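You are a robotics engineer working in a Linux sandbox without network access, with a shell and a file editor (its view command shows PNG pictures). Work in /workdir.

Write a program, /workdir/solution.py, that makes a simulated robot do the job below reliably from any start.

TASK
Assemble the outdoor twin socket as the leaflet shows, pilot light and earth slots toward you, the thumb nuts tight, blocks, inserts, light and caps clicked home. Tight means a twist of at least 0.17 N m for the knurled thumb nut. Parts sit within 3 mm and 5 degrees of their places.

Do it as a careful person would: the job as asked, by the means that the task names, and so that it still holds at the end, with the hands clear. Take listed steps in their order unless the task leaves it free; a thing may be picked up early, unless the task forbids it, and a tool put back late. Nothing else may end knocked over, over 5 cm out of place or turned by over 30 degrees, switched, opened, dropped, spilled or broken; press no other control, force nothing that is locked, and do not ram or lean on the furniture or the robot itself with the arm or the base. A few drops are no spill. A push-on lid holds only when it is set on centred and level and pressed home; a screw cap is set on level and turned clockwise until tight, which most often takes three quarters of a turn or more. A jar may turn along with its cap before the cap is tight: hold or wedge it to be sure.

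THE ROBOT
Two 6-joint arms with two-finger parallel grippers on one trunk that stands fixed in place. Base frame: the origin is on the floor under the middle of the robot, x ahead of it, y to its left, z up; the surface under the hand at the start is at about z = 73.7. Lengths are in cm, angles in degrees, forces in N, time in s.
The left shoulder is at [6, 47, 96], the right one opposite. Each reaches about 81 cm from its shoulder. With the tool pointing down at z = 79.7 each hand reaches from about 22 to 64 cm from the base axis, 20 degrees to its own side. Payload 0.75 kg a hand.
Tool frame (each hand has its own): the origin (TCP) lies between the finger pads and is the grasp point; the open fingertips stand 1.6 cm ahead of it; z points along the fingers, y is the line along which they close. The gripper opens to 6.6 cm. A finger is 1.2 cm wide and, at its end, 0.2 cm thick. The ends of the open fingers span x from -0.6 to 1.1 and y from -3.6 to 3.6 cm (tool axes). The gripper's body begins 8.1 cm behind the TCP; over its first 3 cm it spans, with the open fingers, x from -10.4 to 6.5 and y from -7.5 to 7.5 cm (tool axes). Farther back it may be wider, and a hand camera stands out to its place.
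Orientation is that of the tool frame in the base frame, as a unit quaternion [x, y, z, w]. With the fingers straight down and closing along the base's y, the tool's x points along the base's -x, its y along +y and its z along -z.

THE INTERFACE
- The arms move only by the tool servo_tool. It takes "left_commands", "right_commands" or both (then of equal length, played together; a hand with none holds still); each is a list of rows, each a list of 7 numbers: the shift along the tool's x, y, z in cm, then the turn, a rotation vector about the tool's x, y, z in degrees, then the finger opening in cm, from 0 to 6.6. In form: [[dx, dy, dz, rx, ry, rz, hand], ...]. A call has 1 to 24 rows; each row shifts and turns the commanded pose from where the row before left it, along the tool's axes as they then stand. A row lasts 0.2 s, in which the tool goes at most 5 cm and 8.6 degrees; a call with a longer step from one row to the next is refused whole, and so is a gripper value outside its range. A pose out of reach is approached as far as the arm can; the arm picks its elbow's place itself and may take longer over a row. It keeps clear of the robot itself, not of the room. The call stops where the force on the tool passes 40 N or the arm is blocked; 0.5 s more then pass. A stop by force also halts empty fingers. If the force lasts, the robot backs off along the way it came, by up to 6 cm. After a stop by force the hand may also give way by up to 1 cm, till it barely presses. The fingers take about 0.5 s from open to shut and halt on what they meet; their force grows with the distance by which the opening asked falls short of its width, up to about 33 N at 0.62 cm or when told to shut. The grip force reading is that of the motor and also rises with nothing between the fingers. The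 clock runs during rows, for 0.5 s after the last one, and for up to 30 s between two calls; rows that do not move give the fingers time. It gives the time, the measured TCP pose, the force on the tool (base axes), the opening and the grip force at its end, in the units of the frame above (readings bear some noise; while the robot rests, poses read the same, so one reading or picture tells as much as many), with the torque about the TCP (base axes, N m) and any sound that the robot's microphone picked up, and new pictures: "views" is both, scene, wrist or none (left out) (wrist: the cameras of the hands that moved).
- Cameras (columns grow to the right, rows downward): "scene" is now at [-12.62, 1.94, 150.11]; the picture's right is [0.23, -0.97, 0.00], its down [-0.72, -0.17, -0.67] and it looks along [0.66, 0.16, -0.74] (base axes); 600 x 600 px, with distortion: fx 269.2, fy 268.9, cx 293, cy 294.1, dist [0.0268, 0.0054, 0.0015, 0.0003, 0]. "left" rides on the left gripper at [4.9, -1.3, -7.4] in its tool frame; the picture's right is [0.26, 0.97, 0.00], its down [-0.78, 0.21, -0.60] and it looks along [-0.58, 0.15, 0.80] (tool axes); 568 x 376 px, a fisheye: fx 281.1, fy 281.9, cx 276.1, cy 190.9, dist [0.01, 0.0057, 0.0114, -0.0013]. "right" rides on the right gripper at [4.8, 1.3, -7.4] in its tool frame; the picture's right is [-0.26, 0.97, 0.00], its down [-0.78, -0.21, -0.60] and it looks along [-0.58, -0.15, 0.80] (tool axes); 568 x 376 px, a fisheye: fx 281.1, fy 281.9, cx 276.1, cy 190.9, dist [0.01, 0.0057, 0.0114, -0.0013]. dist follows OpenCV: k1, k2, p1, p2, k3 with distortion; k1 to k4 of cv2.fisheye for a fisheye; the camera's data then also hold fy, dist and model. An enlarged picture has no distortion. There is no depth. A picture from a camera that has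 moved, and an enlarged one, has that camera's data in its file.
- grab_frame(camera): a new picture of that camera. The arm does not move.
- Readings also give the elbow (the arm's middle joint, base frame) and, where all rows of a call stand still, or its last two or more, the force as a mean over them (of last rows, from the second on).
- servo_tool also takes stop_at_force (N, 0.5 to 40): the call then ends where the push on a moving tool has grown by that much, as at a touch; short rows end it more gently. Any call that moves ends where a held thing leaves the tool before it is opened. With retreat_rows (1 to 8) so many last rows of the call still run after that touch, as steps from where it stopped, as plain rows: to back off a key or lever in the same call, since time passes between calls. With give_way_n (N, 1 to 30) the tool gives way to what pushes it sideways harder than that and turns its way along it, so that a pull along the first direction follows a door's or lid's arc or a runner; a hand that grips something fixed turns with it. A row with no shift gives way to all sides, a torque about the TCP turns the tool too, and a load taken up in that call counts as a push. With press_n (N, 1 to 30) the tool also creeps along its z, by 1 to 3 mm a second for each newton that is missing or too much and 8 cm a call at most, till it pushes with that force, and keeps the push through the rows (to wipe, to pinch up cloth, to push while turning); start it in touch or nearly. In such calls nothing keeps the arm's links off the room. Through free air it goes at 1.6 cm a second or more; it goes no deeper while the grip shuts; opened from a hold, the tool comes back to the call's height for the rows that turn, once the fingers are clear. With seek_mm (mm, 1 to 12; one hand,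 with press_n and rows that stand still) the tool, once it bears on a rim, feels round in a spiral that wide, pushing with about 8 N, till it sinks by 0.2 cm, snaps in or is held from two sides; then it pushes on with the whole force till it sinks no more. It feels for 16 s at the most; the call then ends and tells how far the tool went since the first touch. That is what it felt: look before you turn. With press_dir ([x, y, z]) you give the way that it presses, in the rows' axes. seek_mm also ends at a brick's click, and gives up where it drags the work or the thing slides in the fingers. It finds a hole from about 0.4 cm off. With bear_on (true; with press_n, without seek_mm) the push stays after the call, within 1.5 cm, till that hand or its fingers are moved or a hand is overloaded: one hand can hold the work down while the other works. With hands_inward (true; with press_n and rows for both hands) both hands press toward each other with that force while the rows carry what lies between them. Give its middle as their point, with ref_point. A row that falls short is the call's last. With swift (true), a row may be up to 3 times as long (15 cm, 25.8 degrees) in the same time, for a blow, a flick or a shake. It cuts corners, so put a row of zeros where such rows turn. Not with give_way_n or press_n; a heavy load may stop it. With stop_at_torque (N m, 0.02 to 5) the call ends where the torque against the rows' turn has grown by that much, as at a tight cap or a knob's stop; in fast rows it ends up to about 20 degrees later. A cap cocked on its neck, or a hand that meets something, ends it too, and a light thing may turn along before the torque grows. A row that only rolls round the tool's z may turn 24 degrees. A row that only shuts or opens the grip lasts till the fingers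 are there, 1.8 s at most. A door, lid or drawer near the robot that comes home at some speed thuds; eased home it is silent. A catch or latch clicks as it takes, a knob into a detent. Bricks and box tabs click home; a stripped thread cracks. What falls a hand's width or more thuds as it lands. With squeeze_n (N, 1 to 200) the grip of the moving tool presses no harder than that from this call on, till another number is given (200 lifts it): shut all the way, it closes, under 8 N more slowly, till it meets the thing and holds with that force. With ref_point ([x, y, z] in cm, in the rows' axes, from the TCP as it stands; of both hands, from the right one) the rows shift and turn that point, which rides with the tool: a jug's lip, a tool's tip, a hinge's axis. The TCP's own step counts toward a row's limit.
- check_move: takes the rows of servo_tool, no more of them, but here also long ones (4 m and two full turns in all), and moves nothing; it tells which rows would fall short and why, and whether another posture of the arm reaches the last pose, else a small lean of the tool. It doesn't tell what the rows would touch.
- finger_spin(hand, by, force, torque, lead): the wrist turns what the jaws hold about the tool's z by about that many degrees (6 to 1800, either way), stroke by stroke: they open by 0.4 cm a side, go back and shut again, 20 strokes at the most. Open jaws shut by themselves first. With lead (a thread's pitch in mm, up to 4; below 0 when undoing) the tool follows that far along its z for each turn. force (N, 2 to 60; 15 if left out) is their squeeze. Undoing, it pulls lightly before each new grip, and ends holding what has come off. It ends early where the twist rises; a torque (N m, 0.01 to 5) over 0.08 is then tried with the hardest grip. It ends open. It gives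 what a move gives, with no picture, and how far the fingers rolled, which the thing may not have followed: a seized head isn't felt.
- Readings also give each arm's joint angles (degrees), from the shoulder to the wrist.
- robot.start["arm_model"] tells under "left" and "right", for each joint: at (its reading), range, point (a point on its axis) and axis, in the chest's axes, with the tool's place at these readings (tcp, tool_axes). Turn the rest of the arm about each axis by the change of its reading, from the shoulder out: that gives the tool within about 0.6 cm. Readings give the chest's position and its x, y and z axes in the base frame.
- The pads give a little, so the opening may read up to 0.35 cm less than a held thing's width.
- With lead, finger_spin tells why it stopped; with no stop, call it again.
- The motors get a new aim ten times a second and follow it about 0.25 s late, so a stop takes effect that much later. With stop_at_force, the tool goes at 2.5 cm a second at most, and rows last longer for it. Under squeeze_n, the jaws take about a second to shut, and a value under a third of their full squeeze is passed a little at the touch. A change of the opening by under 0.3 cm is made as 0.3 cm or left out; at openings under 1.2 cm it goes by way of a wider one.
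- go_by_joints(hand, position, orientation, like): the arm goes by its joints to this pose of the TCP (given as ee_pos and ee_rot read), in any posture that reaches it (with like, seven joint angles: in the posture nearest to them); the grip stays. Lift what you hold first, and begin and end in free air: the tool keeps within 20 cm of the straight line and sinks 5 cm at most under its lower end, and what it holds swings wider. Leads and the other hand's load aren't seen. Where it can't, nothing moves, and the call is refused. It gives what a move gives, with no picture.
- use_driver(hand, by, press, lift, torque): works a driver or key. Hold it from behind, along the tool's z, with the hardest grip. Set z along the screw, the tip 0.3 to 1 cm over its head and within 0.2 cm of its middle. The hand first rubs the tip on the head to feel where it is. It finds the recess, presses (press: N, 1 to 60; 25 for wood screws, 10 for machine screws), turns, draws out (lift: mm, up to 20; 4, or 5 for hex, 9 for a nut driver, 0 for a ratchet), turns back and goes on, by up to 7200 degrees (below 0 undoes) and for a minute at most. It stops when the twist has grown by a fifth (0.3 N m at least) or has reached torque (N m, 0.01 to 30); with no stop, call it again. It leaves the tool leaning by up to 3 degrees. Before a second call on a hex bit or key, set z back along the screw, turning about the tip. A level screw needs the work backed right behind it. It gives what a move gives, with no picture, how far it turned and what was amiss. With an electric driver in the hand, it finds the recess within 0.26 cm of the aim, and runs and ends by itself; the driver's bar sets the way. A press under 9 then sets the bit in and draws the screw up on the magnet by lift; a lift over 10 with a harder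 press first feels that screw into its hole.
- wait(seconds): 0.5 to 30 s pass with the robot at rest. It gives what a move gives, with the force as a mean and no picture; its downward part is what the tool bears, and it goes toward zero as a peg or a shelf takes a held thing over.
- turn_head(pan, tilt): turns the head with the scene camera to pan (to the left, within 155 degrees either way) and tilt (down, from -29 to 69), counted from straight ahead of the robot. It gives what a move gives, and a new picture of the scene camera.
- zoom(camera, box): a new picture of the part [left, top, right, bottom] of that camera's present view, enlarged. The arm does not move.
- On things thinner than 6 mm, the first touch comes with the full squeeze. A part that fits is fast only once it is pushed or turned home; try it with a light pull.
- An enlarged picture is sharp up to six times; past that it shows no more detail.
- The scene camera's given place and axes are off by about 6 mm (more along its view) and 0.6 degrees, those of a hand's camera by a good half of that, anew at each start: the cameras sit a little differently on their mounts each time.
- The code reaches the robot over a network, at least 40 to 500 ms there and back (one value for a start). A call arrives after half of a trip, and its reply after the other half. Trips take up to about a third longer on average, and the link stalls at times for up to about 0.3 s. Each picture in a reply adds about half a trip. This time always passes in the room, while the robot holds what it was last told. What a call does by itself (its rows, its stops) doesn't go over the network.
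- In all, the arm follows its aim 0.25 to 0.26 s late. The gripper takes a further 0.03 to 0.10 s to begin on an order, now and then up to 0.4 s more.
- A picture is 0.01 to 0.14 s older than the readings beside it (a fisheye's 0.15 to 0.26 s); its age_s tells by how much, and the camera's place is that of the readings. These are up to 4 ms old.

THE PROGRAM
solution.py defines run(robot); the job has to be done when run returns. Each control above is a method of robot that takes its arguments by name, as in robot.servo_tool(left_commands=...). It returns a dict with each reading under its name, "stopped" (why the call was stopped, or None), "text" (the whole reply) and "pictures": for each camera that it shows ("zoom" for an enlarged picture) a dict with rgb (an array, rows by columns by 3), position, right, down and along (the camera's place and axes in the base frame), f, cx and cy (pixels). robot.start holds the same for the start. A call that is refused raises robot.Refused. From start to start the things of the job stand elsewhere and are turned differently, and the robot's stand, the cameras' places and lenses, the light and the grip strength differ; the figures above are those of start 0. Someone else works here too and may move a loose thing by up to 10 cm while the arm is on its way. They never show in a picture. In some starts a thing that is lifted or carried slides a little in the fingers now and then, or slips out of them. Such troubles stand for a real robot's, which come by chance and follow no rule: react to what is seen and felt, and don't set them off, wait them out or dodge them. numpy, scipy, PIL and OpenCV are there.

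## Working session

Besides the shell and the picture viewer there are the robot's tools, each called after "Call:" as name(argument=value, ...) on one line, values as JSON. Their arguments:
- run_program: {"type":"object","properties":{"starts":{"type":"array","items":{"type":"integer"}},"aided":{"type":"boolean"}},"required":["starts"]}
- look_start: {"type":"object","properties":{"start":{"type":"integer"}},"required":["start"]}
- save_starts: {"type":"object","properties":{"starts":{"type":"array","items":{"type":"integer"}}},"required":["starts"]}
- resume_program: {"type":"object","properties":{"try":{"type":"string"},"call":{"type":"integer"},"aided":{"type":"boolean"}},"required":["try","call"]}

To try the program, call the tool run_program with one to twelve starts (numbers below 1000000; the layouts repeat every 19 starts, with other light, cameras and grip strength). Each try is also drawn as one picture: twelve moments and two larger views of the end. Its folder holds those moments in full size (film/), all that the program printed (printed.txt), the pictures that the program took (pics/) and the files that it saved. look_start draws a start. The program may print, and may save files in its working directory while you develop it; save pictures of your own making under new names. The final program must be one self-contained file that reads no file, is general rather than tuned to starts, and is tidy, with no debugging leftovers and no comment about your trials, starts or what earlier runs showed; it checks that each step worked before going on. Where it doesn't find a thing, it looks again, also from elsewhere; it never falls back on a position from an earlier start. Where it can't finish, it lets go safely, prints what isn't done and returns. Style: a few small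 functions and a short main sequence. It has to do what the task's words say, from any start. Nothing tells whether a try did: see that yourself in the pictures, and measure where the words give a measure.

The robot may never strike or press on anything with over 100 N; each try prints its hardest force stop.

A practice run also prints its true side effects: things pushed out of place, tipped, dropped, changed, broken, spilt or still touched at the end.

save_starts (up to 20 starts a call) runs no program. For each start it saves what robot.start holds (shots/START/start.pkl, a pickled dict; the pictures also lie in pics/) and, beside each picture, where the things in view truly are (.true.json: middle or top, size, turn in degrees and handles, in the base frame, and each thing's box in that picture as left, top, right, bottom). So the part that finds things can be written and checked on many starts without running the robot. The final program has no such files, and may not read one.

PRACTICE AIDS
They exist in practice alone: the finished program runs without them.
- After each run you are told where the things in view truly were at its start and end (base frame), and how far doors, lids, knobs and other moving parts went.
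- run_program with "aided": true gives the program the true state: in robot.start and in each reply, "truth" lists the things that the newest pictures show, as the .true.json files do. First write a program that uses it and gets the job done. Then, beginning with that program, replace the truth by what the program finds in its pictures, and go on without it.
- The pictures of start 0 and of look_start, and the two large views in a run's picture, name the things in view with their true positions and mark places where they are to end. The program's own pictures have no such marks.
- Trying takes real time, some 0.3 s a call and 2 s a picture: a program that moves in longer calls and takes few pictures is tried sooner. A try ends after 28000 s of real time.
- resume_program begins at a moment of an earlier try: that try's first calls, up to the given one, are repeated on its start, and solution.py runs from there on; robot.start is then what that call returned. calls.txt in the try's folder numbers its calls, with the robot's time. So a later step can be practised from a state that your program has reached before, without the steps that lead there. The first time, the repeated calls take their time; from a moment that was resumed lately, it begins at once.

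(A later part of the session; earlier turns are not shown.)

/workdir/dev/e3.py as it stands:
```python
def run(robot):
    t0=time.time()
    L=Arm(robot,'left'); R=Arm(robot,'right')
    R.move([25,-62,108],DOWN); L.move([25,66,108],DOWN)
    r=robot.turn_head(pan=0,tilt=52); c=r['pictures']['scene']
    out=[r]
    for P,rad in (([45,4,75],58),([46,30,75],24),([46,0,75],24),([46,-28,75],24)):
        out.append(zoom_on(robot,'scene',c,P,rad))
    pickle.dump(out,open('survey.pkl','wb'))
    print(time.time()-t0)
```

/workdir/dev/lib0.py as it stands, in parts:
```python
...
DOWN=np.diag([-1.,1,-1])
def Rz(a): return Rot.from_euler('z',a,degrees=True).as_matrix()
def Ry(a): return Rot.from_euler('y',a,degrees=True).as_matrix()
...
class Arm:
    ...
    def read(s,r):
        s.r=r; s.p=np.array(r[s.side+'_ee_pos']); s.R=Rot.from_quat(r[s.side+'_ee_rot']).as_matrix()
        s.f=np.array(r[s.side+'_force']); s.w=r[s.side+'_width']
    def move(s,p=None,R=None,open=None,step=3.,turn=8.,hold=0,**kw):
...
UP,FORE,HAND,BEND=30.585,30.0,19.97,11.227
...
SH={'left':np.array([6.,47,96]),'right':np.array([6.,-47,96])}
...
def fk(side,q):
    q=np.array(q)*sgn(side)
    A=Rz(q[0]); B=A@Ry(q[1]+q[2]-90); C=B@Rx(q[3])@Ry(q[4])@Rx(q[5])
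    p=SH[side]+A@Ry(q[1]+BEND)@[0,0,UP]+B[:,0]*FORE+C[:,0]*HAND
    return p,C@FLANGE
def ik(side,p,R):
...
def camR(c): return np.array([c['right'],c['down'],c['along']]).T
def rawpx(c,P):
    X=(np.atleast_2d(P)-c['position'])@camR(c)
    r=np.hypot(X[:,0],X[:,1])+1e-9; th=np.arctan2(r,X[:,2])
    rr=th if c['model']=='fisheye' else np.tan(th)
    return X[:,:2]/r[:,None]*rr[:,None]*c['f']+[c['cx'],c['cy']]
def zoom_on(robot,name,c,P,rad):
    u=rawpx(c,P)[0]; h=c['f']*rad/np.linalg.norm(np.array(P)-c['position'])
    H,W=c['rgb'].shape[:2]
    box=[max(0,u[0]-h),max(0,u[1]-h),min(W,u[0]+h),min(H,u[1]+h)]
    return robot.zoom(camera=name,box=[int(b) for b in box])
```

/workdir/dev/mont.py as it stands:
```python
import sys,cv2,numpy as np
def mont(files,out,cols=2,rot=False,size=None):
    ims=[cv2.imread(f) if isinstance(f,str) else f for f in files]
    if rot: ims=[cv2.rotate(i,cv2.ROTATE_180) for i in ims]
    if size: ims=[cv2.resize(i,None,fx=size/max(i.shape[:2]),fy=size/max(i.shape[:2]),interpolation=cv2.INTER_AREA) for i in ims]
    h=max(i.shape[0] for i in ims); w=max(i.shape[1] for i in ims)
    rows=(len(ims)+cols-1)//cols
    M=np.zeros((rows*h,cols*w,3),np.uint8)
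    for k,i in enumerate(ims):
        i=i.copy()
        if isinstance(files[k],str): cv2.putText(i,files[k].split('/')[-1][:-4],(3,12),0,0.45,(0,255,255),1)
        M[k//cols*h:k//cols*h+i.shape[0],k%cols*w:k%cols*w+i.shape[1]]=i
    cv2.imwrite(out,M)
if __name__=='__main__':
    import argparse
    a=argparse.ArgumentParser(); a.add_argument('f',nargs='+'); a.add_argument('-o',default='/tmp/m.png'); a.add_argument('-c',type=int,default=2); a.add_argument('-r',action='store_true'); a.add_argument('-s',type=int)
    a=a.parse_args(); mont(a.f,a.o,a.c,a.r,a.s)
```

Call:
run_program(starts=[0,1,2,3,4,5,6,7,8,9,10,11], aided=true)

```text
start 0: the program ran to its end; ended at 11 s after 7 calls; force stops 0; side effects: none; picture: runs/006_start0/film.png
truly, at the start (base frame, cm): orange gasket middle [34.6, 40.2, 76.2], turned -87.0 degrees; blue socket panel middle [49.6, 40.9, 76.9], turned -87.0 degrees; grey cable grommet middle [38.6, 28.5, 76.3], turned -88.0 degrees; grey cable grommet middle [62.0, 11.9, 74.3], turned -5.0 degrees; red terminal block middle [34.0, -9.8, 75.5], turned 95.0 degrees; blue terminal block middle [28.6, -3.3, 75.5], turned -28.0 degrees; green terminal block middle [33.0, -0.9, 75.9], turned -87.0 degrees; knurled thumb nut middle [38.9, -19.4, 75.4], turned -117.0 degrees; knurled thumb nut middle [54.4, 16.0, 75.4], turned -72.0 degrees; knurled thumb nut middle [39.0, -10.0, 75.4], turned 167.0 degrees; knurled thumb nut middle [47.1, -14.3, 75.4], turned -87.0 degrees; cream socket insert middle [56.3, 4.2, 76.4], turned -77.0 degrees; grey weather cap middle [47.7, -23.2, 75.0], turned -100.0 degrees; cream socket insert middle [49.4, 3.6, 76.4], turned -73.0 degrees; grey weather cap middle [34.7, 5.9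, 76.0], turned 34.0 degrees; red pilot light middle [40.9, -15.1, 75.5], turned -123.0 degrees
truly, at the end (base frame, cm): orange gasket middle [34.6, 40.2, 76.2], turned -87.0 degrees; blue socket panel middle [49.6, 40.9, 76.9], turned -87.0 degrees; grey cable grommet middle [38.6, 28.5, 76.3], turned -88.0 degrees; grey cable grommet middle [62.0, 11.9, 74.3], turned -5.0 degrees; red terminal block middle [34.0, -9.8, 75.5], turned 95.0 degrees; blue terminal block middle [28.6, -3.3, 75.5], turned -28.0 degrees; green terminal block middle [33.0, -0.9, 75.9], turned -87.0 degrees; knurled thumb nut middle [38.9, -19.4, 75.4], turned -117.0 degrees; knurled thumb nut middle [54.4, 16.0, 75.4], turned -72.0 degrees; knurled thumb nut middle [39.0, -10.0, 75.4], turned 167.0 degrees; knurled thumb nut middle [47.1, -14.3, 75.4], turned -87.0 degrees; cream socket insert middle [56.3, 4.2, 76.4], turned -77.0 degrees; grey weather cap middle [47.7, -23.2, 75.0], turned -100.0 degrees; cream socket insert middle [49.4, 3.6, 76.4], turned -73.0 degrees; grey weather cap middle [34.7, 5.9, 76.0], turned 34.0 degrees; red pilot light middle [40.9, -15.1, 75.5], turned -123.0 degrees
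10.457757234573364

start 1: the program ran to its end; ended at 10 s after 7 calls; force stops 0; side effects: none; picture: runs/006_start1/film.png
truly, at the start (base frame, cm): orange gasket middle [34.5, 28.6, 76.3], turned -85.0 degrees; blue socket panel middle [49.4, 29.9, 77.0], turned -85.0 degrees; grey cable grommet middle [47.9, -32.5, 75.4], turned 129.0 degrees; grey cable grommet middle [41.6, -7.0, 76.4], turned -140.0 degrees; red terminal block middle [34.3, -11.9, 75.6], turned 35.0 degrees; blue terminal block middle [30.9, -25.5, 75.6], turned -74.0 degrees; green terminal block middle [30.8, -16.9, 75.6], turned -134.0 degrees; knurled thumb nut middle [31.8, 11.7, 75.5], turned -11.0 degrees; knurled thumb nut middle [52.1, -20.6, 75.5], turned 87.0 degrees; knurled thumb nut middle [49.1, -25.6, 75.5], turned -21.0 degrees; knurled thumb nut middle [42.3, -27.9, 75.5], turned 132.0 degrees; cream socket insert middle [57.4, -2.1, 76.5], turned -152.0 degrees; grey weather cap middle [62.6, -28.7, 75.8], turned -13.0 degrees; cream socket insert middle [61.2, -16.8, 76.5], turned -108.0 degrees; grey weather cap middle [33.1, 2.8, 76.1], turned -37.0 degrees; red pilot light middle [42.4, -20.6, 75.6], turned -157.0 degrees
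truly, at the end (base frame, cm): orange gasket middle [34.5, 28.6, 76.3], turned -85.0 degrees; blue socket panel middle [49.4, 29.9, 77.0], turned -85.0 degrees; grey cable grommet middle [47.9, -32.5, 75.4], turned 129.0 degrees; grey cable grommet middle [41.6, -7.0, 76.4], turned -140.0 degrees; red terminal block middle [34.3, -11.9, 75.6], turned 35.0 degrees; blue terminal block middle [30.9, -25.5, 75.6], turned -74.0 degrees; green terminal block middle [30.8, -16.9, 75.6], turned -134.0 degrees; knurled thumb nut middle [31.8, 11.7, 75.5], turned -11.0 degrees; knurled thumb nut middle [52.1, -20.6, 75.5], turned 87.0 degrees; knurled thumb nut middle [49.1, -25.6, 75.5], turned -21.0 degrees; knurled thumb nut middle [42.3, -27.9, 75.5], turned 132.0 degrees; cream socket insert middle [57.4, -2.1, 76.5], turned -152.0 degrees; grey weather cap middle [62.6, -28.7, 75.8], turned -13.0 degrees; cream socket insert middle [61.2, -16.8, 76.5], turned -108.0 degrees; grey weather cap middle [33.1, 2.8, 76.1], turned -37.0 degrees; red pilot light middle [42.4, -20.6, 75.6], turned -157.0 degrees
10.487889766693115

start 2: the program ran to its end; ended at 10 s after 7 calls; force stops 0; side effects: none; picture: runs/006_start2/film.png
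truly, at the start (base frame, cm): orange gasket middle [43.8, 25.8, 77.4], turned -97.0 degrees; blue socket panel middle [58.7, 24.0, 78.1], turned -97.0 degrees; grey cable grommet middle [34.3, -36.4, 76.5], turned 180.0 degrees; grey cable grommet middle [58.4, -39.9, 76.5], turned 29.0 degrees; red terminal block middle [31.6, -15.3, 76.7], turned 106.0 degrees; blue terminal block middle [35.1, -20.3, 76.7], turned 119.0 degrees; green terminal block middle [35.3, -14.5, 77.1], turned -97.0 degrees; knurled thumb nut middle [35.6, -1.8, 76.6], turned -8.0 degrees; knurled thumb nut middle [55.9, 12.9, 76.6], turned -61.0 degrees; knurled thumb nut middle [47.1, -22.4, 76.6], turned -84.0 degrees; knurled thumb nut middle [39.4, -31.6, 76.6], turned -160.0 degrees; cream socket insert middle [59.4, -12.3, 77.6], turned -80.0 degrees; grey weather cap middle [45.5, -39.0, 76.2], turned -114.0 degrees; cream socket insert middle [38.2, -37.5, 76.6], turned 84.0 degrees; grey weather cap middle [42.9, -15.7, 77.2], turned -110.0 degrees; red pilot light middle [46.6, -30.4, 76.7], turned 172.0 degrees
truly, at the end (base frame, cm): orange gasket middle [43.8, 25.8, 77.4], turned -97.0 degrees; blue socket panel middle [58.7, 24.0, 78.1], turned -97.0 degrees; grey cable grommet middle [34.3, -36.4, 76.5], turned 180.0 degrees; grey cable grommet middle [58.4, -39.9, 76.5], turned 29.0 degrees; red terminal block middle [31.6, -15.3, 76.7], turned 106.0 degrees; blue terminal block middle [35.1, -20.3, 76.7], turned 119.0 degrees; green terminal block middle [35.3, -14.5, 77.1], turned -97.0 degrees; knurled thumb nut middle [35.6, -1.8, 76.6], turned -8.0 degrees; knurled thumb nut middle [55.9, 12.9, 76.6], turned -61.0 degrees; knurled thumb nut middle [47.1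, -22.4, 76.6], turned -84.0 degrees; knurled thumb nut middle [39.4, -31.6, 76.6], turned -160.0 degrees; cream socket insert middle [59.4, -12.3, 77.6], turned -80.0 degrees; grey weather cap middle [45.5, -39.0, 76.2], turned -114.0 degrees; cream socket insert middle [38.2, -37.5, 76.6], turned 84.0 degrees; grey weather cap middle [42.9, -15.7, 77.2], turned -110.0 degrees; red pilot light middle [46.6, -30.4, 76.7], turned 172.0 degrees
9.396234512329102

start 3: the program ran to its end; ended at 11 s after 7 calls; force stops 0; side effects: none; picture: runs/006_start3/film.png
truly, at the start (base frame, cm): orange gasket middle [41.8, 28.9, 77.3], turned -97.0 degrees; blue socket panel middle [56.7, 27.1, 78.0], turned -97.0 degrees; grey cable grommet middle [36.3, -7.8, 77.4], turned 116.0 degrees; grey cable grommet middle [59.4, 3.8, 77.4], turned -125.0 degrees; red terminal block middle [30.0, -23.5, 76.6], turned 37.0 degrees; blue terminal block middle [29.1, -14.6, 76.6], turned -65.0 degrees; green terminal block middle [33.4, -11.3, 77.0], turned -97.0 degrees; knurled thumb nut middle [51.5, -11.1, 76.5], turned -124.0 degrees; knurled thumb nut middle [35.7, -1.8, 76.5], turned 135.0 degrees; knurled thumb nut middle [45.7, -21.9, 76.5], turned -97.0 degrees; knurled thumb nut middle [40.1, -27.5, 76.5], turned 152.0 degrees; cream socket insert middle [44.2, -34.6, 76.7], turned -23.0 degrees; grey weather cap middle [58.7, -6.2, 77.1], turned -111.0 degrees; cream socket insert middle [56.8, -26.9, 77.5], turned 41.0 degrees; grey weather cap middle [37.5, 6.6, 77.1], turned 22.0 degrees; red pilot light middle [36.9, -19.8, 76.6], turned -116.0 degrees
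truly, at the end (base frame, cm): orange gasket middle [41.8, 28.9, 77.3], turned -97.0 degrees; blue socket panel middle [56.7, 27.1, 78.0], turned -97.0 degrees; grey cable grommet middle [36.3, -7.8, 77.4], turned 116.0 degrees; grey cable grommet middle [59.4, 3.8, 77.4], turned -125.0 degrees; red terminal block middle [30.0, -23.5, 76.6], turned 37.0 degrees; blue terminal block middle [29.1, -14.6, 76.6], turned -65.0 degrees; green terminal block middle [33.4, -11.3, 77.0], turned -97.0 degrees; knurled thumb nut middle [51.5, -11.1, 76.5], turned -124.0 degrees; knurled thumb nut middle [35.7, -1.8, 76.5], turned 135.0 degrees; knurled thumb nut middle [45.7, -21.9, 76.5], turned -97.0 degrees; knurled thumb nut middle [40.1, -27.5, 76.5], turned 152.0 degrees; cream socket insert middle [44.2, -34.6, 76.7], turned -23.0 degrees; grey weather cap middle [58.7, -6.2, 77.1], turned -111.0 degrees; cream socket insert middle [56.8, -26.9, 77.5], turned 41.0 degrees; grey weather cap middle [37.5, 6.6, 77.1], turned 22.0 degrees; red pilot light middle [36.9, -19.8, 76.6], turned -116.0 degrees
11.345885992050171

start 4: the program ran to its end; ended at 11 s after 7 calls; force stops 0; side effects: none; picture: runs/006_start4/film.png
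truly, at the start (base frame, cm): orange gasket middle [36.3, 29.0, 76.5], turned -85.0 degrees; blue socket panel middle [51.3, 30.3, 77.2], turned -85.0 degrees; grey cable grommet middle [57.3, 2.9, 76.6], turned 141.0 degrees; grey cable grommet middle [44.7, -5.9, 76.6], turned 6.0 degrees; red terminal block middle [37.0, -28.8, 75.8], turned -128.0 degrees; blue terminal block middle [32.9, -22.8, 75.8], turned -149.0 degrees; green terminal block middle [32.6, -13.8, 75.8], turned 122.0 degrees; knurled thumb nut middle [62.1, -12.5, 75.7], turned -8.0 degrees; knurled thumb nut middle [62.9, -4.6, 75.7], turned -141.0 degrees; knurled thumb nut middle [45.0, -26.9, 75.7], turned -26.0 degrees; knurled thumb nut middle [49.8, -28.4, 75.7], turned 161.0 degrees; cream socket insert middle [61.0, 16.6, 76.7], turned -80.0 degrees; grey weather cap middle [63.1, -19.5, 76.3], turned 135.0 degrees; cream socket insert middle [52.3, -35.1, 75.7], turned 141.0 degrees; grey weather cap middle [32.9, -2.7, 76.3], turned 173.0 degrees; red pilot light middle [46.4, -17.4, 75.8], turned -36.0 degrees
truly, at the end (base frame, cm): orange gasket middle [36.3, 29.0, 76.5], turned -85.0 degrees; blue socket panel middle [51.3, 30.3, 77.2], turned -85.0 degrees; grey cable grommet middle [57.3, 2.9, 76.6], turned 141.0 degrees; grey cable grommet middle [44.7, -5.9, 76.6], turned 6.0 degrees; red terminal block middle [37.0, -28.8, 75.8], turned -128.0 degrees; blue terminal block middle [32.9, -22.8, 75.8], turned -149.0 degrees; green terminal block middle [32.6, -13.8, 75.8], turned 122.0 degrees; knurled thumb nut middle [62.1, -12.5, 75.7], turned -8.0 degrees; knurled thumb nut middle [62.9, -4.6, 75.7], turned -141.0 degrees; knurled thumb nut middle [45.0, -26.9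, 75.7], turned -26.0 degrees; knurled thumb nut middle [49.8, -28.4, 75.7], turned 161.0 degrees; cream socket insert middle [61.0, 16.6, 76.7], turned -80.0 degrees; grey weather cap middle [63.1, -19.5, 76.3], turned 135.0 degrees; cream socket insert middle [52.3, -35.1, 75.7], turned 141.0 degrees; grey weather cap middle [32.9, -2.7, 76.3], turned 173.0 degrees; red pilot light middle [46.4, -17.4, 75.8], turned -36.0 degrees
9.775198459625244

start 5: the program ran to its end; ended at 10 s after 7 calls; force stops 0; side effects: none; picture: runs/006_start5/film.png
truly, at the start (base frame, cm): orange gasket middle [38.5, 27.7, 75.6], turned -91.0 degrees; blue socket panel middle [53.5, 27.4, 76.4], turned -91.0 degrees; grey cable grommet middle [33.6, -34.4, 73.7], turned 129.0 degrees; grey cable grommet middle [63.0, -32.1, 75.1], turned 108.0 degrees; red terminal block middle [34.0, -15.0, 75.0], turned 140.0 degrees; blue terminal block middle [29.3, -29.9, 75.0], turned -110.0 degrees; green terminal block middle [30.4, -20.4, 75.0], turned -149.0 degrees; knurled thumb nut middle [48.2, -33.6, 74.2], turned -179.0 degrees; knurled thumb nut middle [50.7, -13.0, 74.8], turned -78.0 degrees; knurled thumb nut middle [48.0, -26.8, 74.8], turned -149.0 degrees; knurled thumb nut middle [41.9, -22.6, 74.8], turned -172.0 degrees; cream socket insert middle [57.3, 4.4, 75.9], turned 71.0 degrees; grey weather cap middle [55.0, -28.2, 75.4], turned 122.0 degrees; cream socket insert middle [33.7, 3.5, 75.9], turned -71.0 degrees; grey weather cap middle [34.9, -7.5, 75.4], turned -112.0 degrees; red pilot light middle [43.9, -28.0, 75.0], turned 41.0 degrees
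truly, at the end (base frame, cm): orange gasket middle [38.5, 27.7, 75.6], turned -91.0 degrees; blue socket panel middle [53.5, 27.4, 76.4], turned -91.0 degrees; grey cable grommet middle [33.6, -34.4, 73.7], turned 129.0 degrees; grey cable grommet middle [63.0, -32.1, 75.1], turned 108.0 degrees; red terminal block middle [34.0, -15.0, 75.0], turned 140.0 degrees; blue terminal block middle [29.3, -29.9, 75.0], turned -110.0 degrees; green terminal block middle [30.4, -20.4, 75.0], turned -149.0 degrees; knurled thumb nut middle [48.2, -33.6, 74.2], turned -179.0 degrees; knurled thumb nut middle [50.7, -13.0, 74.8], turned -78.0 degrees; knurled thumb nut middle [48.0, -26.8, 74.8], turned -149.0 degrees; knurled thumb nut middle [41.9, -22.6, 74.8], turned -172.0 degrees; cream socket insert middle [57.3, 4.4, 75.9], turned 71.0 degrees; grey weather cap middle [55.0, -28.2, 75.4], turned 122.0 degrees; cream socket insert middle [33.7, 3.5, 75.9], turned -71.0 degrees; grey weather cap middle [34.9, -7.5, 75.4], turned -112.0 degrees; red pilot light middle [43.9, -28.0, 75.0], turned 41.0 degrees
10.160818338394165

start 6: the program ran to its end; ended at 11 s after 7 calls; force stops 0; side effects: none; picture: runs/006_start6/film.png
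truly, at the start (base frame, cm): orange gasket middle [34.1, 27.8, 75.6], turned -91.0 degrees; blue socket panel middle [49.1, 27.5, 76.4], turned -91.0 degrees; grey cable grommet middle [37.6, -17.7, 75.7], turned 99.0 degrees; grey cable grommet middle [55.2, 2.0, 75.7], turned -87.0 degrees; red terminal block middle [29.9, -21.4, 75.0], turned 163.0 degrees; blue terminal block middle [26.1, -28.9, 75.0], turned 27.0 degrees; green terminal block middle [27.0, -13.4, 75.0], turned -125.0 degrees; knurled thumb nut middle [55.9, -21.5, 74.8], turned 80.0 degrees; knurled thumb nut middle [27.1, -6.0, 74.8], turned 77.0 degrees; knurled thumb nut middle [41.9, -19.9, 74.8], turned -101.0 degrees; knurled thumb nut middle [40.8, -27.6, 74.8], turned 56.0 degrees; cream socket insert middle [44.7, -36.1, 74.9], turned 8.0 degrees; grey weather cap middle [35.9, -11.5, 75.5], turned 82.0 degrees; cream socket insert middle [49.8, -18.4, 75.9], turned -116.0 degrees; grey weather cap middle [30.2, 0.8, 75.5], turned -150.0 degrees; red pilot light middle [39.1, -23.4, 75.0], turned -19.0 degrees
truly, at the end (base frame, cm): orange gasket middle [34.1, 27.8, 75.6], turned -91.0 degrees; blue socket panel middle [49.1, 27.5, 76.4], turned -91.0 degrees; grey cable grommet middle [37.6, -17.7, 75.7], turned 99.0 degrees; grey cable grommet middle [55.2, 2.0, 75.7], turned -87.0 degrees; red terminal block middle [29.9, -21.4, 75.0], turned 163.0 degrees; blue terminal block middle [26.1, -28.9, 75.0], turned 27.0 degrees; green terminal block middle [27.0, -13.4, 75.0], turned -125.0 degrees; knurled thumb nut middle [55.9, -21.5, 74.8], turned 80.0 degrees; knurled thumb nut middle [27.1, -6.0, 74.8], turned 77.0 degrees; knurled thumb nut middle [41.9, -19.9,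 74.8], turned -101.0 degrees; knurled thumb nut middle [40.8, -27.6, 74.8], turned 56.0 degrees; cream socket insert middle [44.7, -36.1, 74.9], turned 8.0 degrees; grey weather cap middle [35.9, -11.5, 75.5], turned 82.0 degrees; cream socket insert middle [49.8, -18.4, 75.9], turned -116.0 degrees; grey weather cap middle [30.2, 0.8, 75.5], turned -150.0 degrees; red pilot light middle [39.1, -23.4, 75.0], turned -19.0 degrees
10.122975826263428

start 7: the program ran to its end; ended at 10 s after 7 calls; force stops 0; side effects: none; picture: runs/006_start7/film.png
truly, at the start (base frame, cm): orange gasket middle [41.3, 30.8, 77.1], turned -92.0 degrees; blue socket panel middle [56.3, 30.2, 77.8], turned -92.0 degrees; grey cable grommet middle [55.0, -14.8, 77.2], turned -41.0 degrees; grey cable grommet middle [32.9, -0.6, 77.2], turned -38.0 degrees; red terminal block middle [32.0, -15.1, 76.4], turned 21.0 degrees; blue terminal block middle [35.7, -22.0, 76.8], turned -92.0 degrees; green terminal block middle [36.1, -10.0, 76.8], turned -92.0 degrees; knurled thumb nut middle [61.9, -10.1, 76.3], turned 143.0 degrees; knurled thumb nut middle [41.8, -32.8, 75.3], turned 106.0 degrees; knurled thumb nut middle [49.3, -19.6, 76.3], turned -92.0 degrees; knurled thumb nut middle [47.9, -23.4, 76.3], turned 74.0 degrees; cream socket insert middle [63.3, 5.9, 77.3], turned 122.0 degrees; grey weather cap middle [57.6, -25.4, 76.9], turned -92.0 degrees; cream socket insert middle [33.1, -31.0, 76.3], turned -76.0 degrees; grey weather cap middle [36.6, 7.9, 76.9], turned 12.0 degrees; red pilot light middle [40.3, -25.6, 76.4], turned -104.0 degrees
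truly, at the end (base frame, cm): orange gasket middle [41.3, 30.8, 77.1], turned -92.0 degrees; blue socket panel middle [56.3, 30.2, 77.8], turned -92.0 degrees; grey cable grommet middle [55.0, -14.8, 77.2], turned -41.0 degrees; grey cable grommet middle [32.9, -0.6, 77.2], turned -38.0 degrees; red terminal block middle [32.0, -15.1, 76.4], turned 21.0 degrees; blue terminal block middle [35.7, -22.0, 76.8], turned -92.0 degrees; green terminal block middle [36.1, -10.0, 76.8], turned -92.0 degrees; knurled thumb nut middle [61.9, -10.1, 76.3], turned 143.0 degrees; knurled thumb nut middle [41.8, -32.8, 75.3], turned 106.0 degrees; knurled thumb nut middle [49.3, -19.6, 76.3], turned -92.0 degrees; knurled thumb nut middle [47.9, -23.4, 76.3], turned 74.0 degrees; cream socket insert middle [63.3, 5.9, 77.3], turned 122.0 degrees; grey weather cap middle [57.6, -25.4, 76.9], turned -92.0 degrees; cream socket insert middle [33.1, -31.0, 76.3], turned -76.0 degrees; grey weather cap middle [36.6, 7.9, 76.9], turned 12.0 degrees; red pilot light middle [40.3, -25.6, 76.4], turned -104.0 degrees
10.897061824798584

start 8: the program ran to its end; ended at 13 s after 7 calls; force stops 0; side effects: none; picture: runs/006_start8/film.png
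truly, at the start (base frame, cm): orange gasket middle [37.1, 27.8, 76.5], turned -87.0 degrees; blue socket panel middle [52.1, 28.7, 77.3], turned -87.0 degrees; grey cable grommet middle [50.8, -14.3, 76.6], turned 51.0 degrees; grey cable grommet middle [35.1, -35.0, 75.6], turned -71.0 degrees; red terminal block middle [34.0, -22.7, 75.9], turned 153.0 degrees; blue terminal block middle [33.1, -15.4, 75.9], turned -83.0 degrees; green terminal block middle [31.9, -27.9, 75.9], turned 169.0 degrees; knurled thumb nut middle [37.7, 15.9, 75.7], turned 131.0 degrees; knurled thumb nut middle [58.8, 11.7, 75.7], turned 41.0 degrees; knurled thumb nut middle [50.0, -21.5, 75.7], turned -87.0 degrees; knurled thumb nut middle [50.2, -29.3, 75.7], turned -108.0 degrees; cream socket insert middle [57.4, -8.2, 76.8], turned 25.0 degrees; grey weather cap middle [63.0, -26.2, 76.4], turned 25.0 degrees; cream socket insert middle [39.4, -7.7, 76.8], turned 44.0 degrees; grey weather cap middle [59.6, 0.9, 76.4], turned 22.0 degrees; red pilot light middle [43.9, -30.0, 75.9], turned -15.0 degrees
truly, at the end (base frame, cm): orange gasket middle [37.1, 27.8, 76.5], turned -87.0 degrees; blue socket panel middle [52.1, 28.7, 77.3], turned -87.0 degrees; grey cable grommet middle [50.8, -14.3, 76.6], turned 51.0 degrees; grey cable grommet middle [35.1, -35.0, 75.6], turned -71.0 degrees; red terminal block middle [34.0, -22.7, 75.9], turned 153.0 degrees; blue terminal block middle [33.1, -15.4, 75.9], turned -83.0 degrees; green terminal block middle [31.9, -27.9, 75.9], turned 169.0 degrees; knurled thumb nut middle [37.7, 15.9, 75.7], turned 131.0 degrees; knurled thumb nut middle [58.8, 11.7, 75.7], turned 41.0 degrees; knurled thumb nut middle [50.0, -21.5,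 75.7], turned -87.0 degrees; knurled thumb nut middle [50.2, -29.3, 75.7], turned -108.0 degrees; cream socket insert middle [57.4, -8.2, 76.8], turned 25.0 degrees; grey weather cap middle [63.0, -26.2, 76.4], turned 25.0 degrees; cream socket insert middle [39.4, -7.7, 76.8], turned 44.0 degrees; grey weather cap middle [59.6, 0.9, 76.4], turned 22.0 degrees; red pilot light middle [43.9, -30.0, 75.9], turned -15.0 degrees
12.0820791721344

start 9: the program ran to its end; ended at 12 s after 7 calls; force stops 0; side effects: none; picture: runs/006_start9/film.png
truly, at the start (base frame, cm): orange gasket middle [37.5, 29.2, 76.2], turned -87.0 degrees; blue socket panel middle [52.4, 29.9, 77.0], turned -87.0 degrees; grey cable grommet middle [44.7, 16.9, 76.3], turned 48.0 degrees; grey cable grommet middle [33.9, 3.7, 76.3], turned -15.0 degrees; red terminal block middle [32.8, -27.1, 75.6], turned -54.0 degrees; blue terminal block middle [35.3, -23.1, 75.6], turned 176.0 degrees; green terminal block middle [37.1, -13.4, 75.6], turned 91.0 degrees; knurled thumb nut middle [33.8, 17.5, 75.4], turned 110.0 degrees; knurled thumb nut middle [36.8, -6.4, 75.4], turned -105.0 degrees; knurled thumb nut middle [40.6, -25.7, 75.4], turned 170.0 degrees; knurled thumb nut middle [45.7, -19.9, 75.4], turned 107.0 degrees; cream socket insert middle [64.1, -32.5, 75.5], turned 39.0 degrees; grey weather cap middle [49.6, -31.9, 75.7], turned 12.0 degrees; cream socket insert middle [49.6, -14.0, 76.5], turned -68.0 degrees; grey weather cap middle [34.4, 9.5, 76.1], turned -87.0 degrees; red pilot light middle [49.6, -19.4, 75.6], turned -78.0 degrees
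truly, at the end (base frame, cm): orange gasket middle [37.5, 29.2, 76.2], turned -87.0 degrees; blue socket panel middle [52.4, 29.9, 77.0], turned -87.0 degrees; grey cable grommet middle [44.7, 16.9, 76.3], turned 48.0 degrees; grey cable grommet middle [33.9, 3.7, 76.3], turned -15.0 degrees; red terminal block middle [32.8, -27.1, 75.6], turned -54.0 degrees; blue terminal block middle [35.3, -23.1, 75.6], turned 176.0 degrees; green terminal block middle [37.1, -13.4, 75.6], turned 91.0 degrees; knurled thumb nut middle [33.8, 17.5, 75.4], turned 110.0 degrees; knurled thumb nut middle [36.8, -6.4, 75.4], turned -105.0 degrees; knurled thumb nut middle [40.6, -25.7, 75.4], turned 170.0 degrees; knurled thumb nut middle [45.7, -19.9, 75.4], turned 107.0 degrees; cream socket insert middle [64.1, -32.5, 75.5], turned 39.0 degrees; grey weather cap middle [49.6, -31.9, 75.7], turned 12.0 degrees; cream socket insert middle [49.6, -14.0, 76.5], turned -68.0 degrees; grey weather cap middle [34.4, 9.5, 76.1], turned -87.0 degrees; red pilot light middle [49.6, -19.4, 75.6], turned -78.0 degrees
11.565688371658325

start 10: the program ran to its end; ended at 10 s after 7 calls; force stops 0; side effects: none; picture: runs/006_start10/film.png
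truly, at the start (base frame, cm): orange gasket middle [40.5, 32.9, 75.5], turned -94.0 degrees; blue socket panel middle [55.5, 31.8, 76.3], turned -94.0 degrees; grey cable grommet middle [39.9, -3.1, 75.6], turned 79.0 degrees; grey cable grommet middle [47.4, -30.4, 74.6], turned 170.0 degrees; red terminal block middle [28.3, -21.1, 74.9], turned 115.0 degrees; blue terminal block middle [33.7, -13.7, 74.9], turned 132.0 degrees; green terminal block middle [29.7, -15.5, 74.9], turned -89.0 degrees; knurled thumb nut middle [35.7, 8.6, 74.7], turned 123.0 degrees; knurled thumb nut middle [57.7, -22.5, 74.7], turned 123.0 degrees; knurled thumb nut middle [46.9, -17.7, 74.7], turned -94.0 degrees; knurled thumb nut middle [46.6, -22.7, 74.7], turned -94.0 degrees; cream socket insert middle [59.9, 2.8, 75.8], turned 143.0 degrees; grey weather cap middle [33.3, 2.1, 75.4], turned -114.0 degrees; cream socket insert middle [58.5, -14.8, 75.8], turned 60.0 degrees; grey weather cap middle [32.7, 16.4, 75.4], turned -176.0 degrees; red pilot light middle [41.8, -25.8, 74.9], turned -98.0 degrees
truly, at the end (base frame, cm): orange gasket middle [40.5, 32.9, 75.5], turned -94.0 degrees; blue socket panel middle [55.5, 31.8, 76.3], turned -94.0 degrees; grey cable grommet middle [39.9, -3.1, 75.6], turned 79.0 degrees; grey cable grommet middle [47.4, -30.4, 74.6], turned 170.0 degrees; red terminal block middle [28.3, -21.1, 74.9], turned 115.0 degrees; blue terminal block middle [33.7, -13.7, 74.9], turned 132.0 degrees; green terminal block middle [29.7, -15.5, 74.9], turned -89.0 degrees; knurled thumb nut middle [35.7, 8.6, 74.7], turned 123.0 degrees; knurled thumb nut middle [57.7, -22.5, 74.7], turned 123.0 degrees; knurled thumb nut middle [46.9, -17.7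, 74.7], turned -94.0 degrees; knurled thumb nut middle [46.6, -22.7, 74.7], turned -94.0 degrees; cream socket insert middle [59.9, 2.8, 75.8], turned 143.0 degrees; grey weather cap middle [33.3, 2.1, 75.4], turned -114.0 degrees; cream socket insert middle [58.5, -14.8, 75.8], turned 60.0 degrees; grey weather cap middle [32.7, 16.4, 75.4], turned -176.0 degrees; red pilot light middle [41.8, -25.8, 74.9], turned -98.0 degrees
8.837889671325684

start 11: the program ran to its end; ended at 11 s after 7 calls; force stops 0; side effects: none; picture: runs/006_start11/film.png
truly, at the start (base frame, cm): orange gasket middle [43.4, 28.5, 77.4], turned -92.0 degrees; blue socket panel middle [58.4, 27.9, 78.1], turned -92.0 degrees; grey cable grommet middle [65.3, 12.6, 77.4], turned -127.0 degrees; grey cable grommet middle [37.0, -10.2, 77.4], turned 73.0 degrees; red terminal block middle [37.9, -18.3, 77.1], turned -92.0 degrees; blue terminal block middle [34.1, -22.7, 76.7], turned -83.0 degrees; green terminal block middle [34.7, -13.8, 76.7], turned 84.0 degrees; knurled thumb nut middle [66.3, -16.0, 75.6], turned 84.0 degrees; knurled thumb nut middle [43.7, -34.3, 75.6], turned 143.0 degrees; knurled thumb nut middle [49.9, -21.2, 76.6], turned 47.0 degrees; knurled thumb nut middle [51.0, -26.9, 76.6], turned -92.0 degrees; cream socket insert middle [67.7, -33.0, 76.6], turned 50.0 degrees; grey weather cap middle [59.5, -27.7, 77.2], turned -92.0 degrees; cream socket insert middle [45.7, -12.8, 77.6], turned -175.0 degrees; grey weather cap middle [38.5, 15.7, 77.2], turned 92.0 degrees; red pilot light middle [45.3, -29.5, 76.7], turned 71.0 degrees
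truly, at the end (base frame, cm): orange gasket middle [43.4, 28.5, 77.4], turned -92.0 degrees; blue socket panel middle [58.4, 27.9, 78.1], turned -92.0 degrees; grey cable grommet middle [65.3, 12.6, 77.4], turned -127.0 degrees; grey cable grommet middle [37.0, -10.2, 77.4], turned 73.0 degrees; red terminal block middle [37.9, -18.3, 77.1], turned -92.0 degrees; blue terminal block middle [34.1, -22.7, 76.7], turned -83.0 degrees; green terminal block middle [34.7, -13.8, 76.7], turned 84.0 degrees; knurled thumb nut middle [66.3, -16.0, 75.6], turned 84.0 degrees; knurled thumb nut middle [43.7, -34.3, 75.6], turned 143.0 degrees; knurled thumb nut middle [49.9, -21.2, 76.6], turned 47.0 degrees; knurled thumb nut middle [51.0, -26.9, 76.6], turned -92.0 degrees; cream socket insert middle [67.7, -33.0, 76.6], turned 50.0 degrees; grey weather cap middle [59.5, -27.7, 77.2], turned -92.0 degrees; cream socket insert middle [45.7, -12.8, 77.6], turned -175.0 degrees; grey weather cap middle [38.5, 15.7, 77.2], turned 92.0 degrees; red pilot light middle [45.3, -29.5, 76.7], turned 71.0 degrees
10.375219821929932
```

```bash
cd /workdir; cat > /tmp/v.py <<'E'
import sys; sys.path.insert(0,'dev')
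from lib0 import *
from mont import mont
ims=[]
for s in range(12):
    o=pickle.load(open(f'runs/006_start{s}/survey.pkl','rb'))
    c=o[1]['pictures']['zoom']; tr=o[0]['truth']
    tr=tr['things'] if isinstance(tr,dict) else tr
    pn=[t for t in tr if 'panel' in t['name']][0]; g=[t for t in tr if 'gasket' in t['name']][0]
    d=np.array(pn['centre'])-g['centre']; a=np.degrees(np.arctan2(d[1],d[0]))
    z=pn['foot_top_z'][0]-1.2
    v,u=np.mgrid[0:275,0:475]/5.
    P=np.stack([20-v,20-u,0*u],-1)@Rz(a).T+[pn['centre'][0],pn['centre'][1],z]
    X=(P-c['position'])@camR(c); m=(X[...,:2]/X[...,2:]*c['f']+[c['cx'],c['cy']]).astype('f4')
    im=cv2.remap(c['rgb'][...,::-1],m,None,cv2.INTER_LINEAR); cv2.putText(im,str(s),(3,15),0,.5,(0,255,255))
    ims.append(im)
mont(ims,'/tmp/m.png',3)
print(tr[0])
E
python3 /tmp/v.py
```

```text
{'name': 'orange gasket', 'centre': [43.4, 28.5, 77.4], 'size': [17.0, 10.0, 0.5], 'yaw': -92.0, 'tilt': 0, 'foot_top_z': [77.1, 77.6]}
```

View /tmp/m.png

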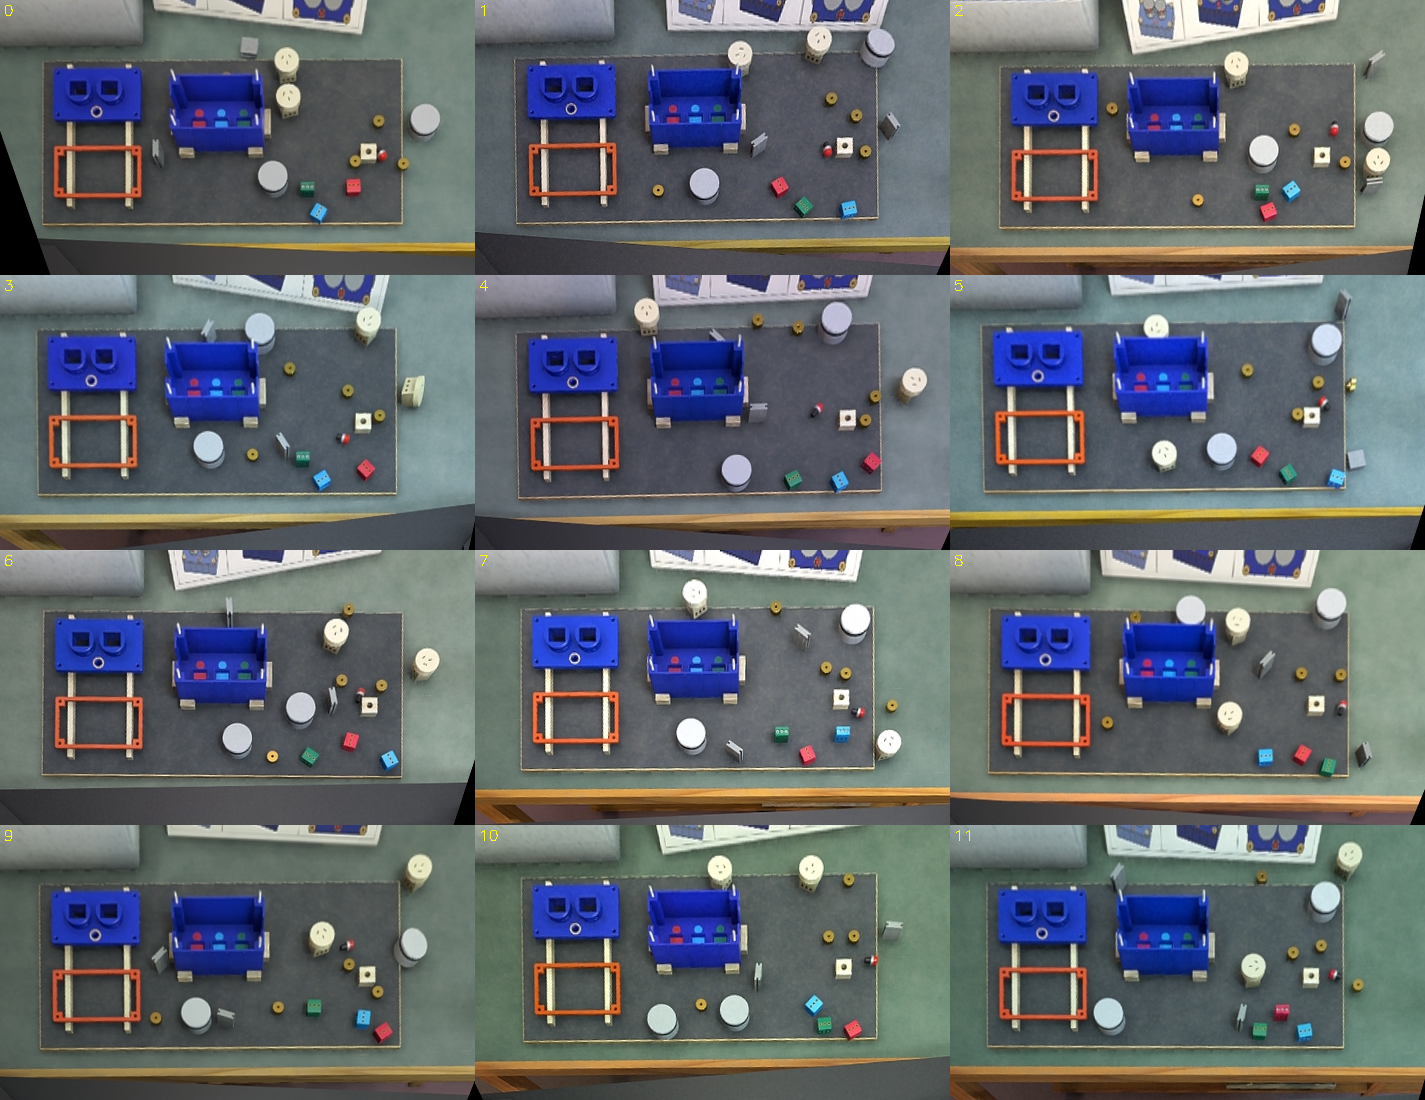

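```bash
cd /workdir
cat >> dev/lib0.py <<'E'
def jmove(A,p,R,hold=0,**kw):
    qa=ik(A.side,A.cp,A.cR); qb=ik(A.side,p,R)
    n=int(np.ceil(abs(qb-qa).sum()/7+abs(qb-qa)[:3].sum()/12))+1
    rows=[]
    for i in range(1,n+1):
        pi,Ri=fk(A.side,qa+(qb-qa)*i/n)
        rows.append([*map(float,A.cR.T@(pi-A.cp)),*map(float,Rot.from_matrix(A.cR.T@Ri).as_rotvec(degrees=True)),A.open]); A.cp,A.cR=pi,Ri
    rows+=[[0,0,0,0,0,0,A.open]]*hold
    for i in range(0,len(rows),24):
        r=A.robot.servo_tool(**{A.side+'_commands':rows[i:i+24]},**kw); A.read(r)
        if r['stopped']: print('STOP',r['stopped'])
    return r
def okq(side,p,R):
    q=ik(side,p,R)
    return np.linalg.norm(p-R[:,2]*HAND-SH[side])<58 and abs(q[3])<120 and 20<q[4]<120 and abs(q[5])<165 and q[1]<68
E
cat > dev/e4.py <<'E'
def run(robot):
    L=Arm(robot,'left'); R=Arm(robot,'right')
    tr=robot.start['truth']; tr=tr['things'] if isinstance(tr,dict) else tr
    pn=[t for t in tr if 'panel' in t['name']][0]; g=[t for t in tr if 'gasket' in t['name']][0]
    d=np.array(pn['centre'])-g['centre']; a=np.degrees(np.arctan2(d[1],d[0]))
    B=np.array([*pn['centre'][:2],pn['foot_top_z'][0]-1.2])+Rz(a)@[-5,-24,0]
    park={'left':[25,66,108],'right':[25,-62,108]}
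    R.move(park['right'],DOWN); L.move(park['left'],DOWN)
    r=robot.turn_head(pan=0,tilt=52); c=r['pictures']['scene']
    sv=[r]
    for P,rad in (([45,4,75],58),([46,30,75],24),([46,0,75],24),([46,-28,75],24),(B+[0,0,3],14)):
        sv.append(zoom_on(robot,'scene',c,P,rad))
    pickle.dump(sv,open('survey.pkl','wb'))
    rng=np.random.default_rng(0); out=[]
    for A in (L,R):
        az0=np.degrees(np.arctan2(*(B-SH[A.side])[1::-1]))
        jmove(A,B+Rz(az0)@[-12,0,22],Rz(az0)@Ry(-20)@DOWN)
        ps=[]
        while len(ps)<22:
            az=rng.uniform(-70,70); roll=rng.uniform(-165,165)
            Rt=Rz(az0+az)@Ry(-rng.uniform(-10,45))@Rz(roll-az)@DOWN
            v=Rt@np.array([-.58,.15 if A is L else -.15,.8])
            if v[2]>-0.6: continue
            p=B+[0,0,3]-v*rng.uniform(10,18)-Rt[:,0]*2
            if p[2]>B[2]+12.5 and okq(A.side,p,Rt): ps.append((roll,p,Rt))
        ps.sort(key=lambda x:x[0])
        for _,p,Rt in ps[::2]+ps[1::2][::-1]:
            r=jmove(A,p,Rt,hold=4)
            z=robot.zoom(camera=A.side,box=[100,0,468,340])
            out.append(dict(side=A.side,r=r,cmd=(A.cp,A.cR),pic=z['pictures']['zoom']))
        jmove(A,B+Rz(az0)@[-12,0,22],Rz(az0)@Ry(-20)@DOWN)
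        jmove(A,np.array(park[A.side]),DOWN)
    pickle.dump(dict(B=B,a=a,views=out),open('box.pkl','wb'))
E
cat dev/lib0.py dev/e4.py > solution.py
```

```text
(no output)
```

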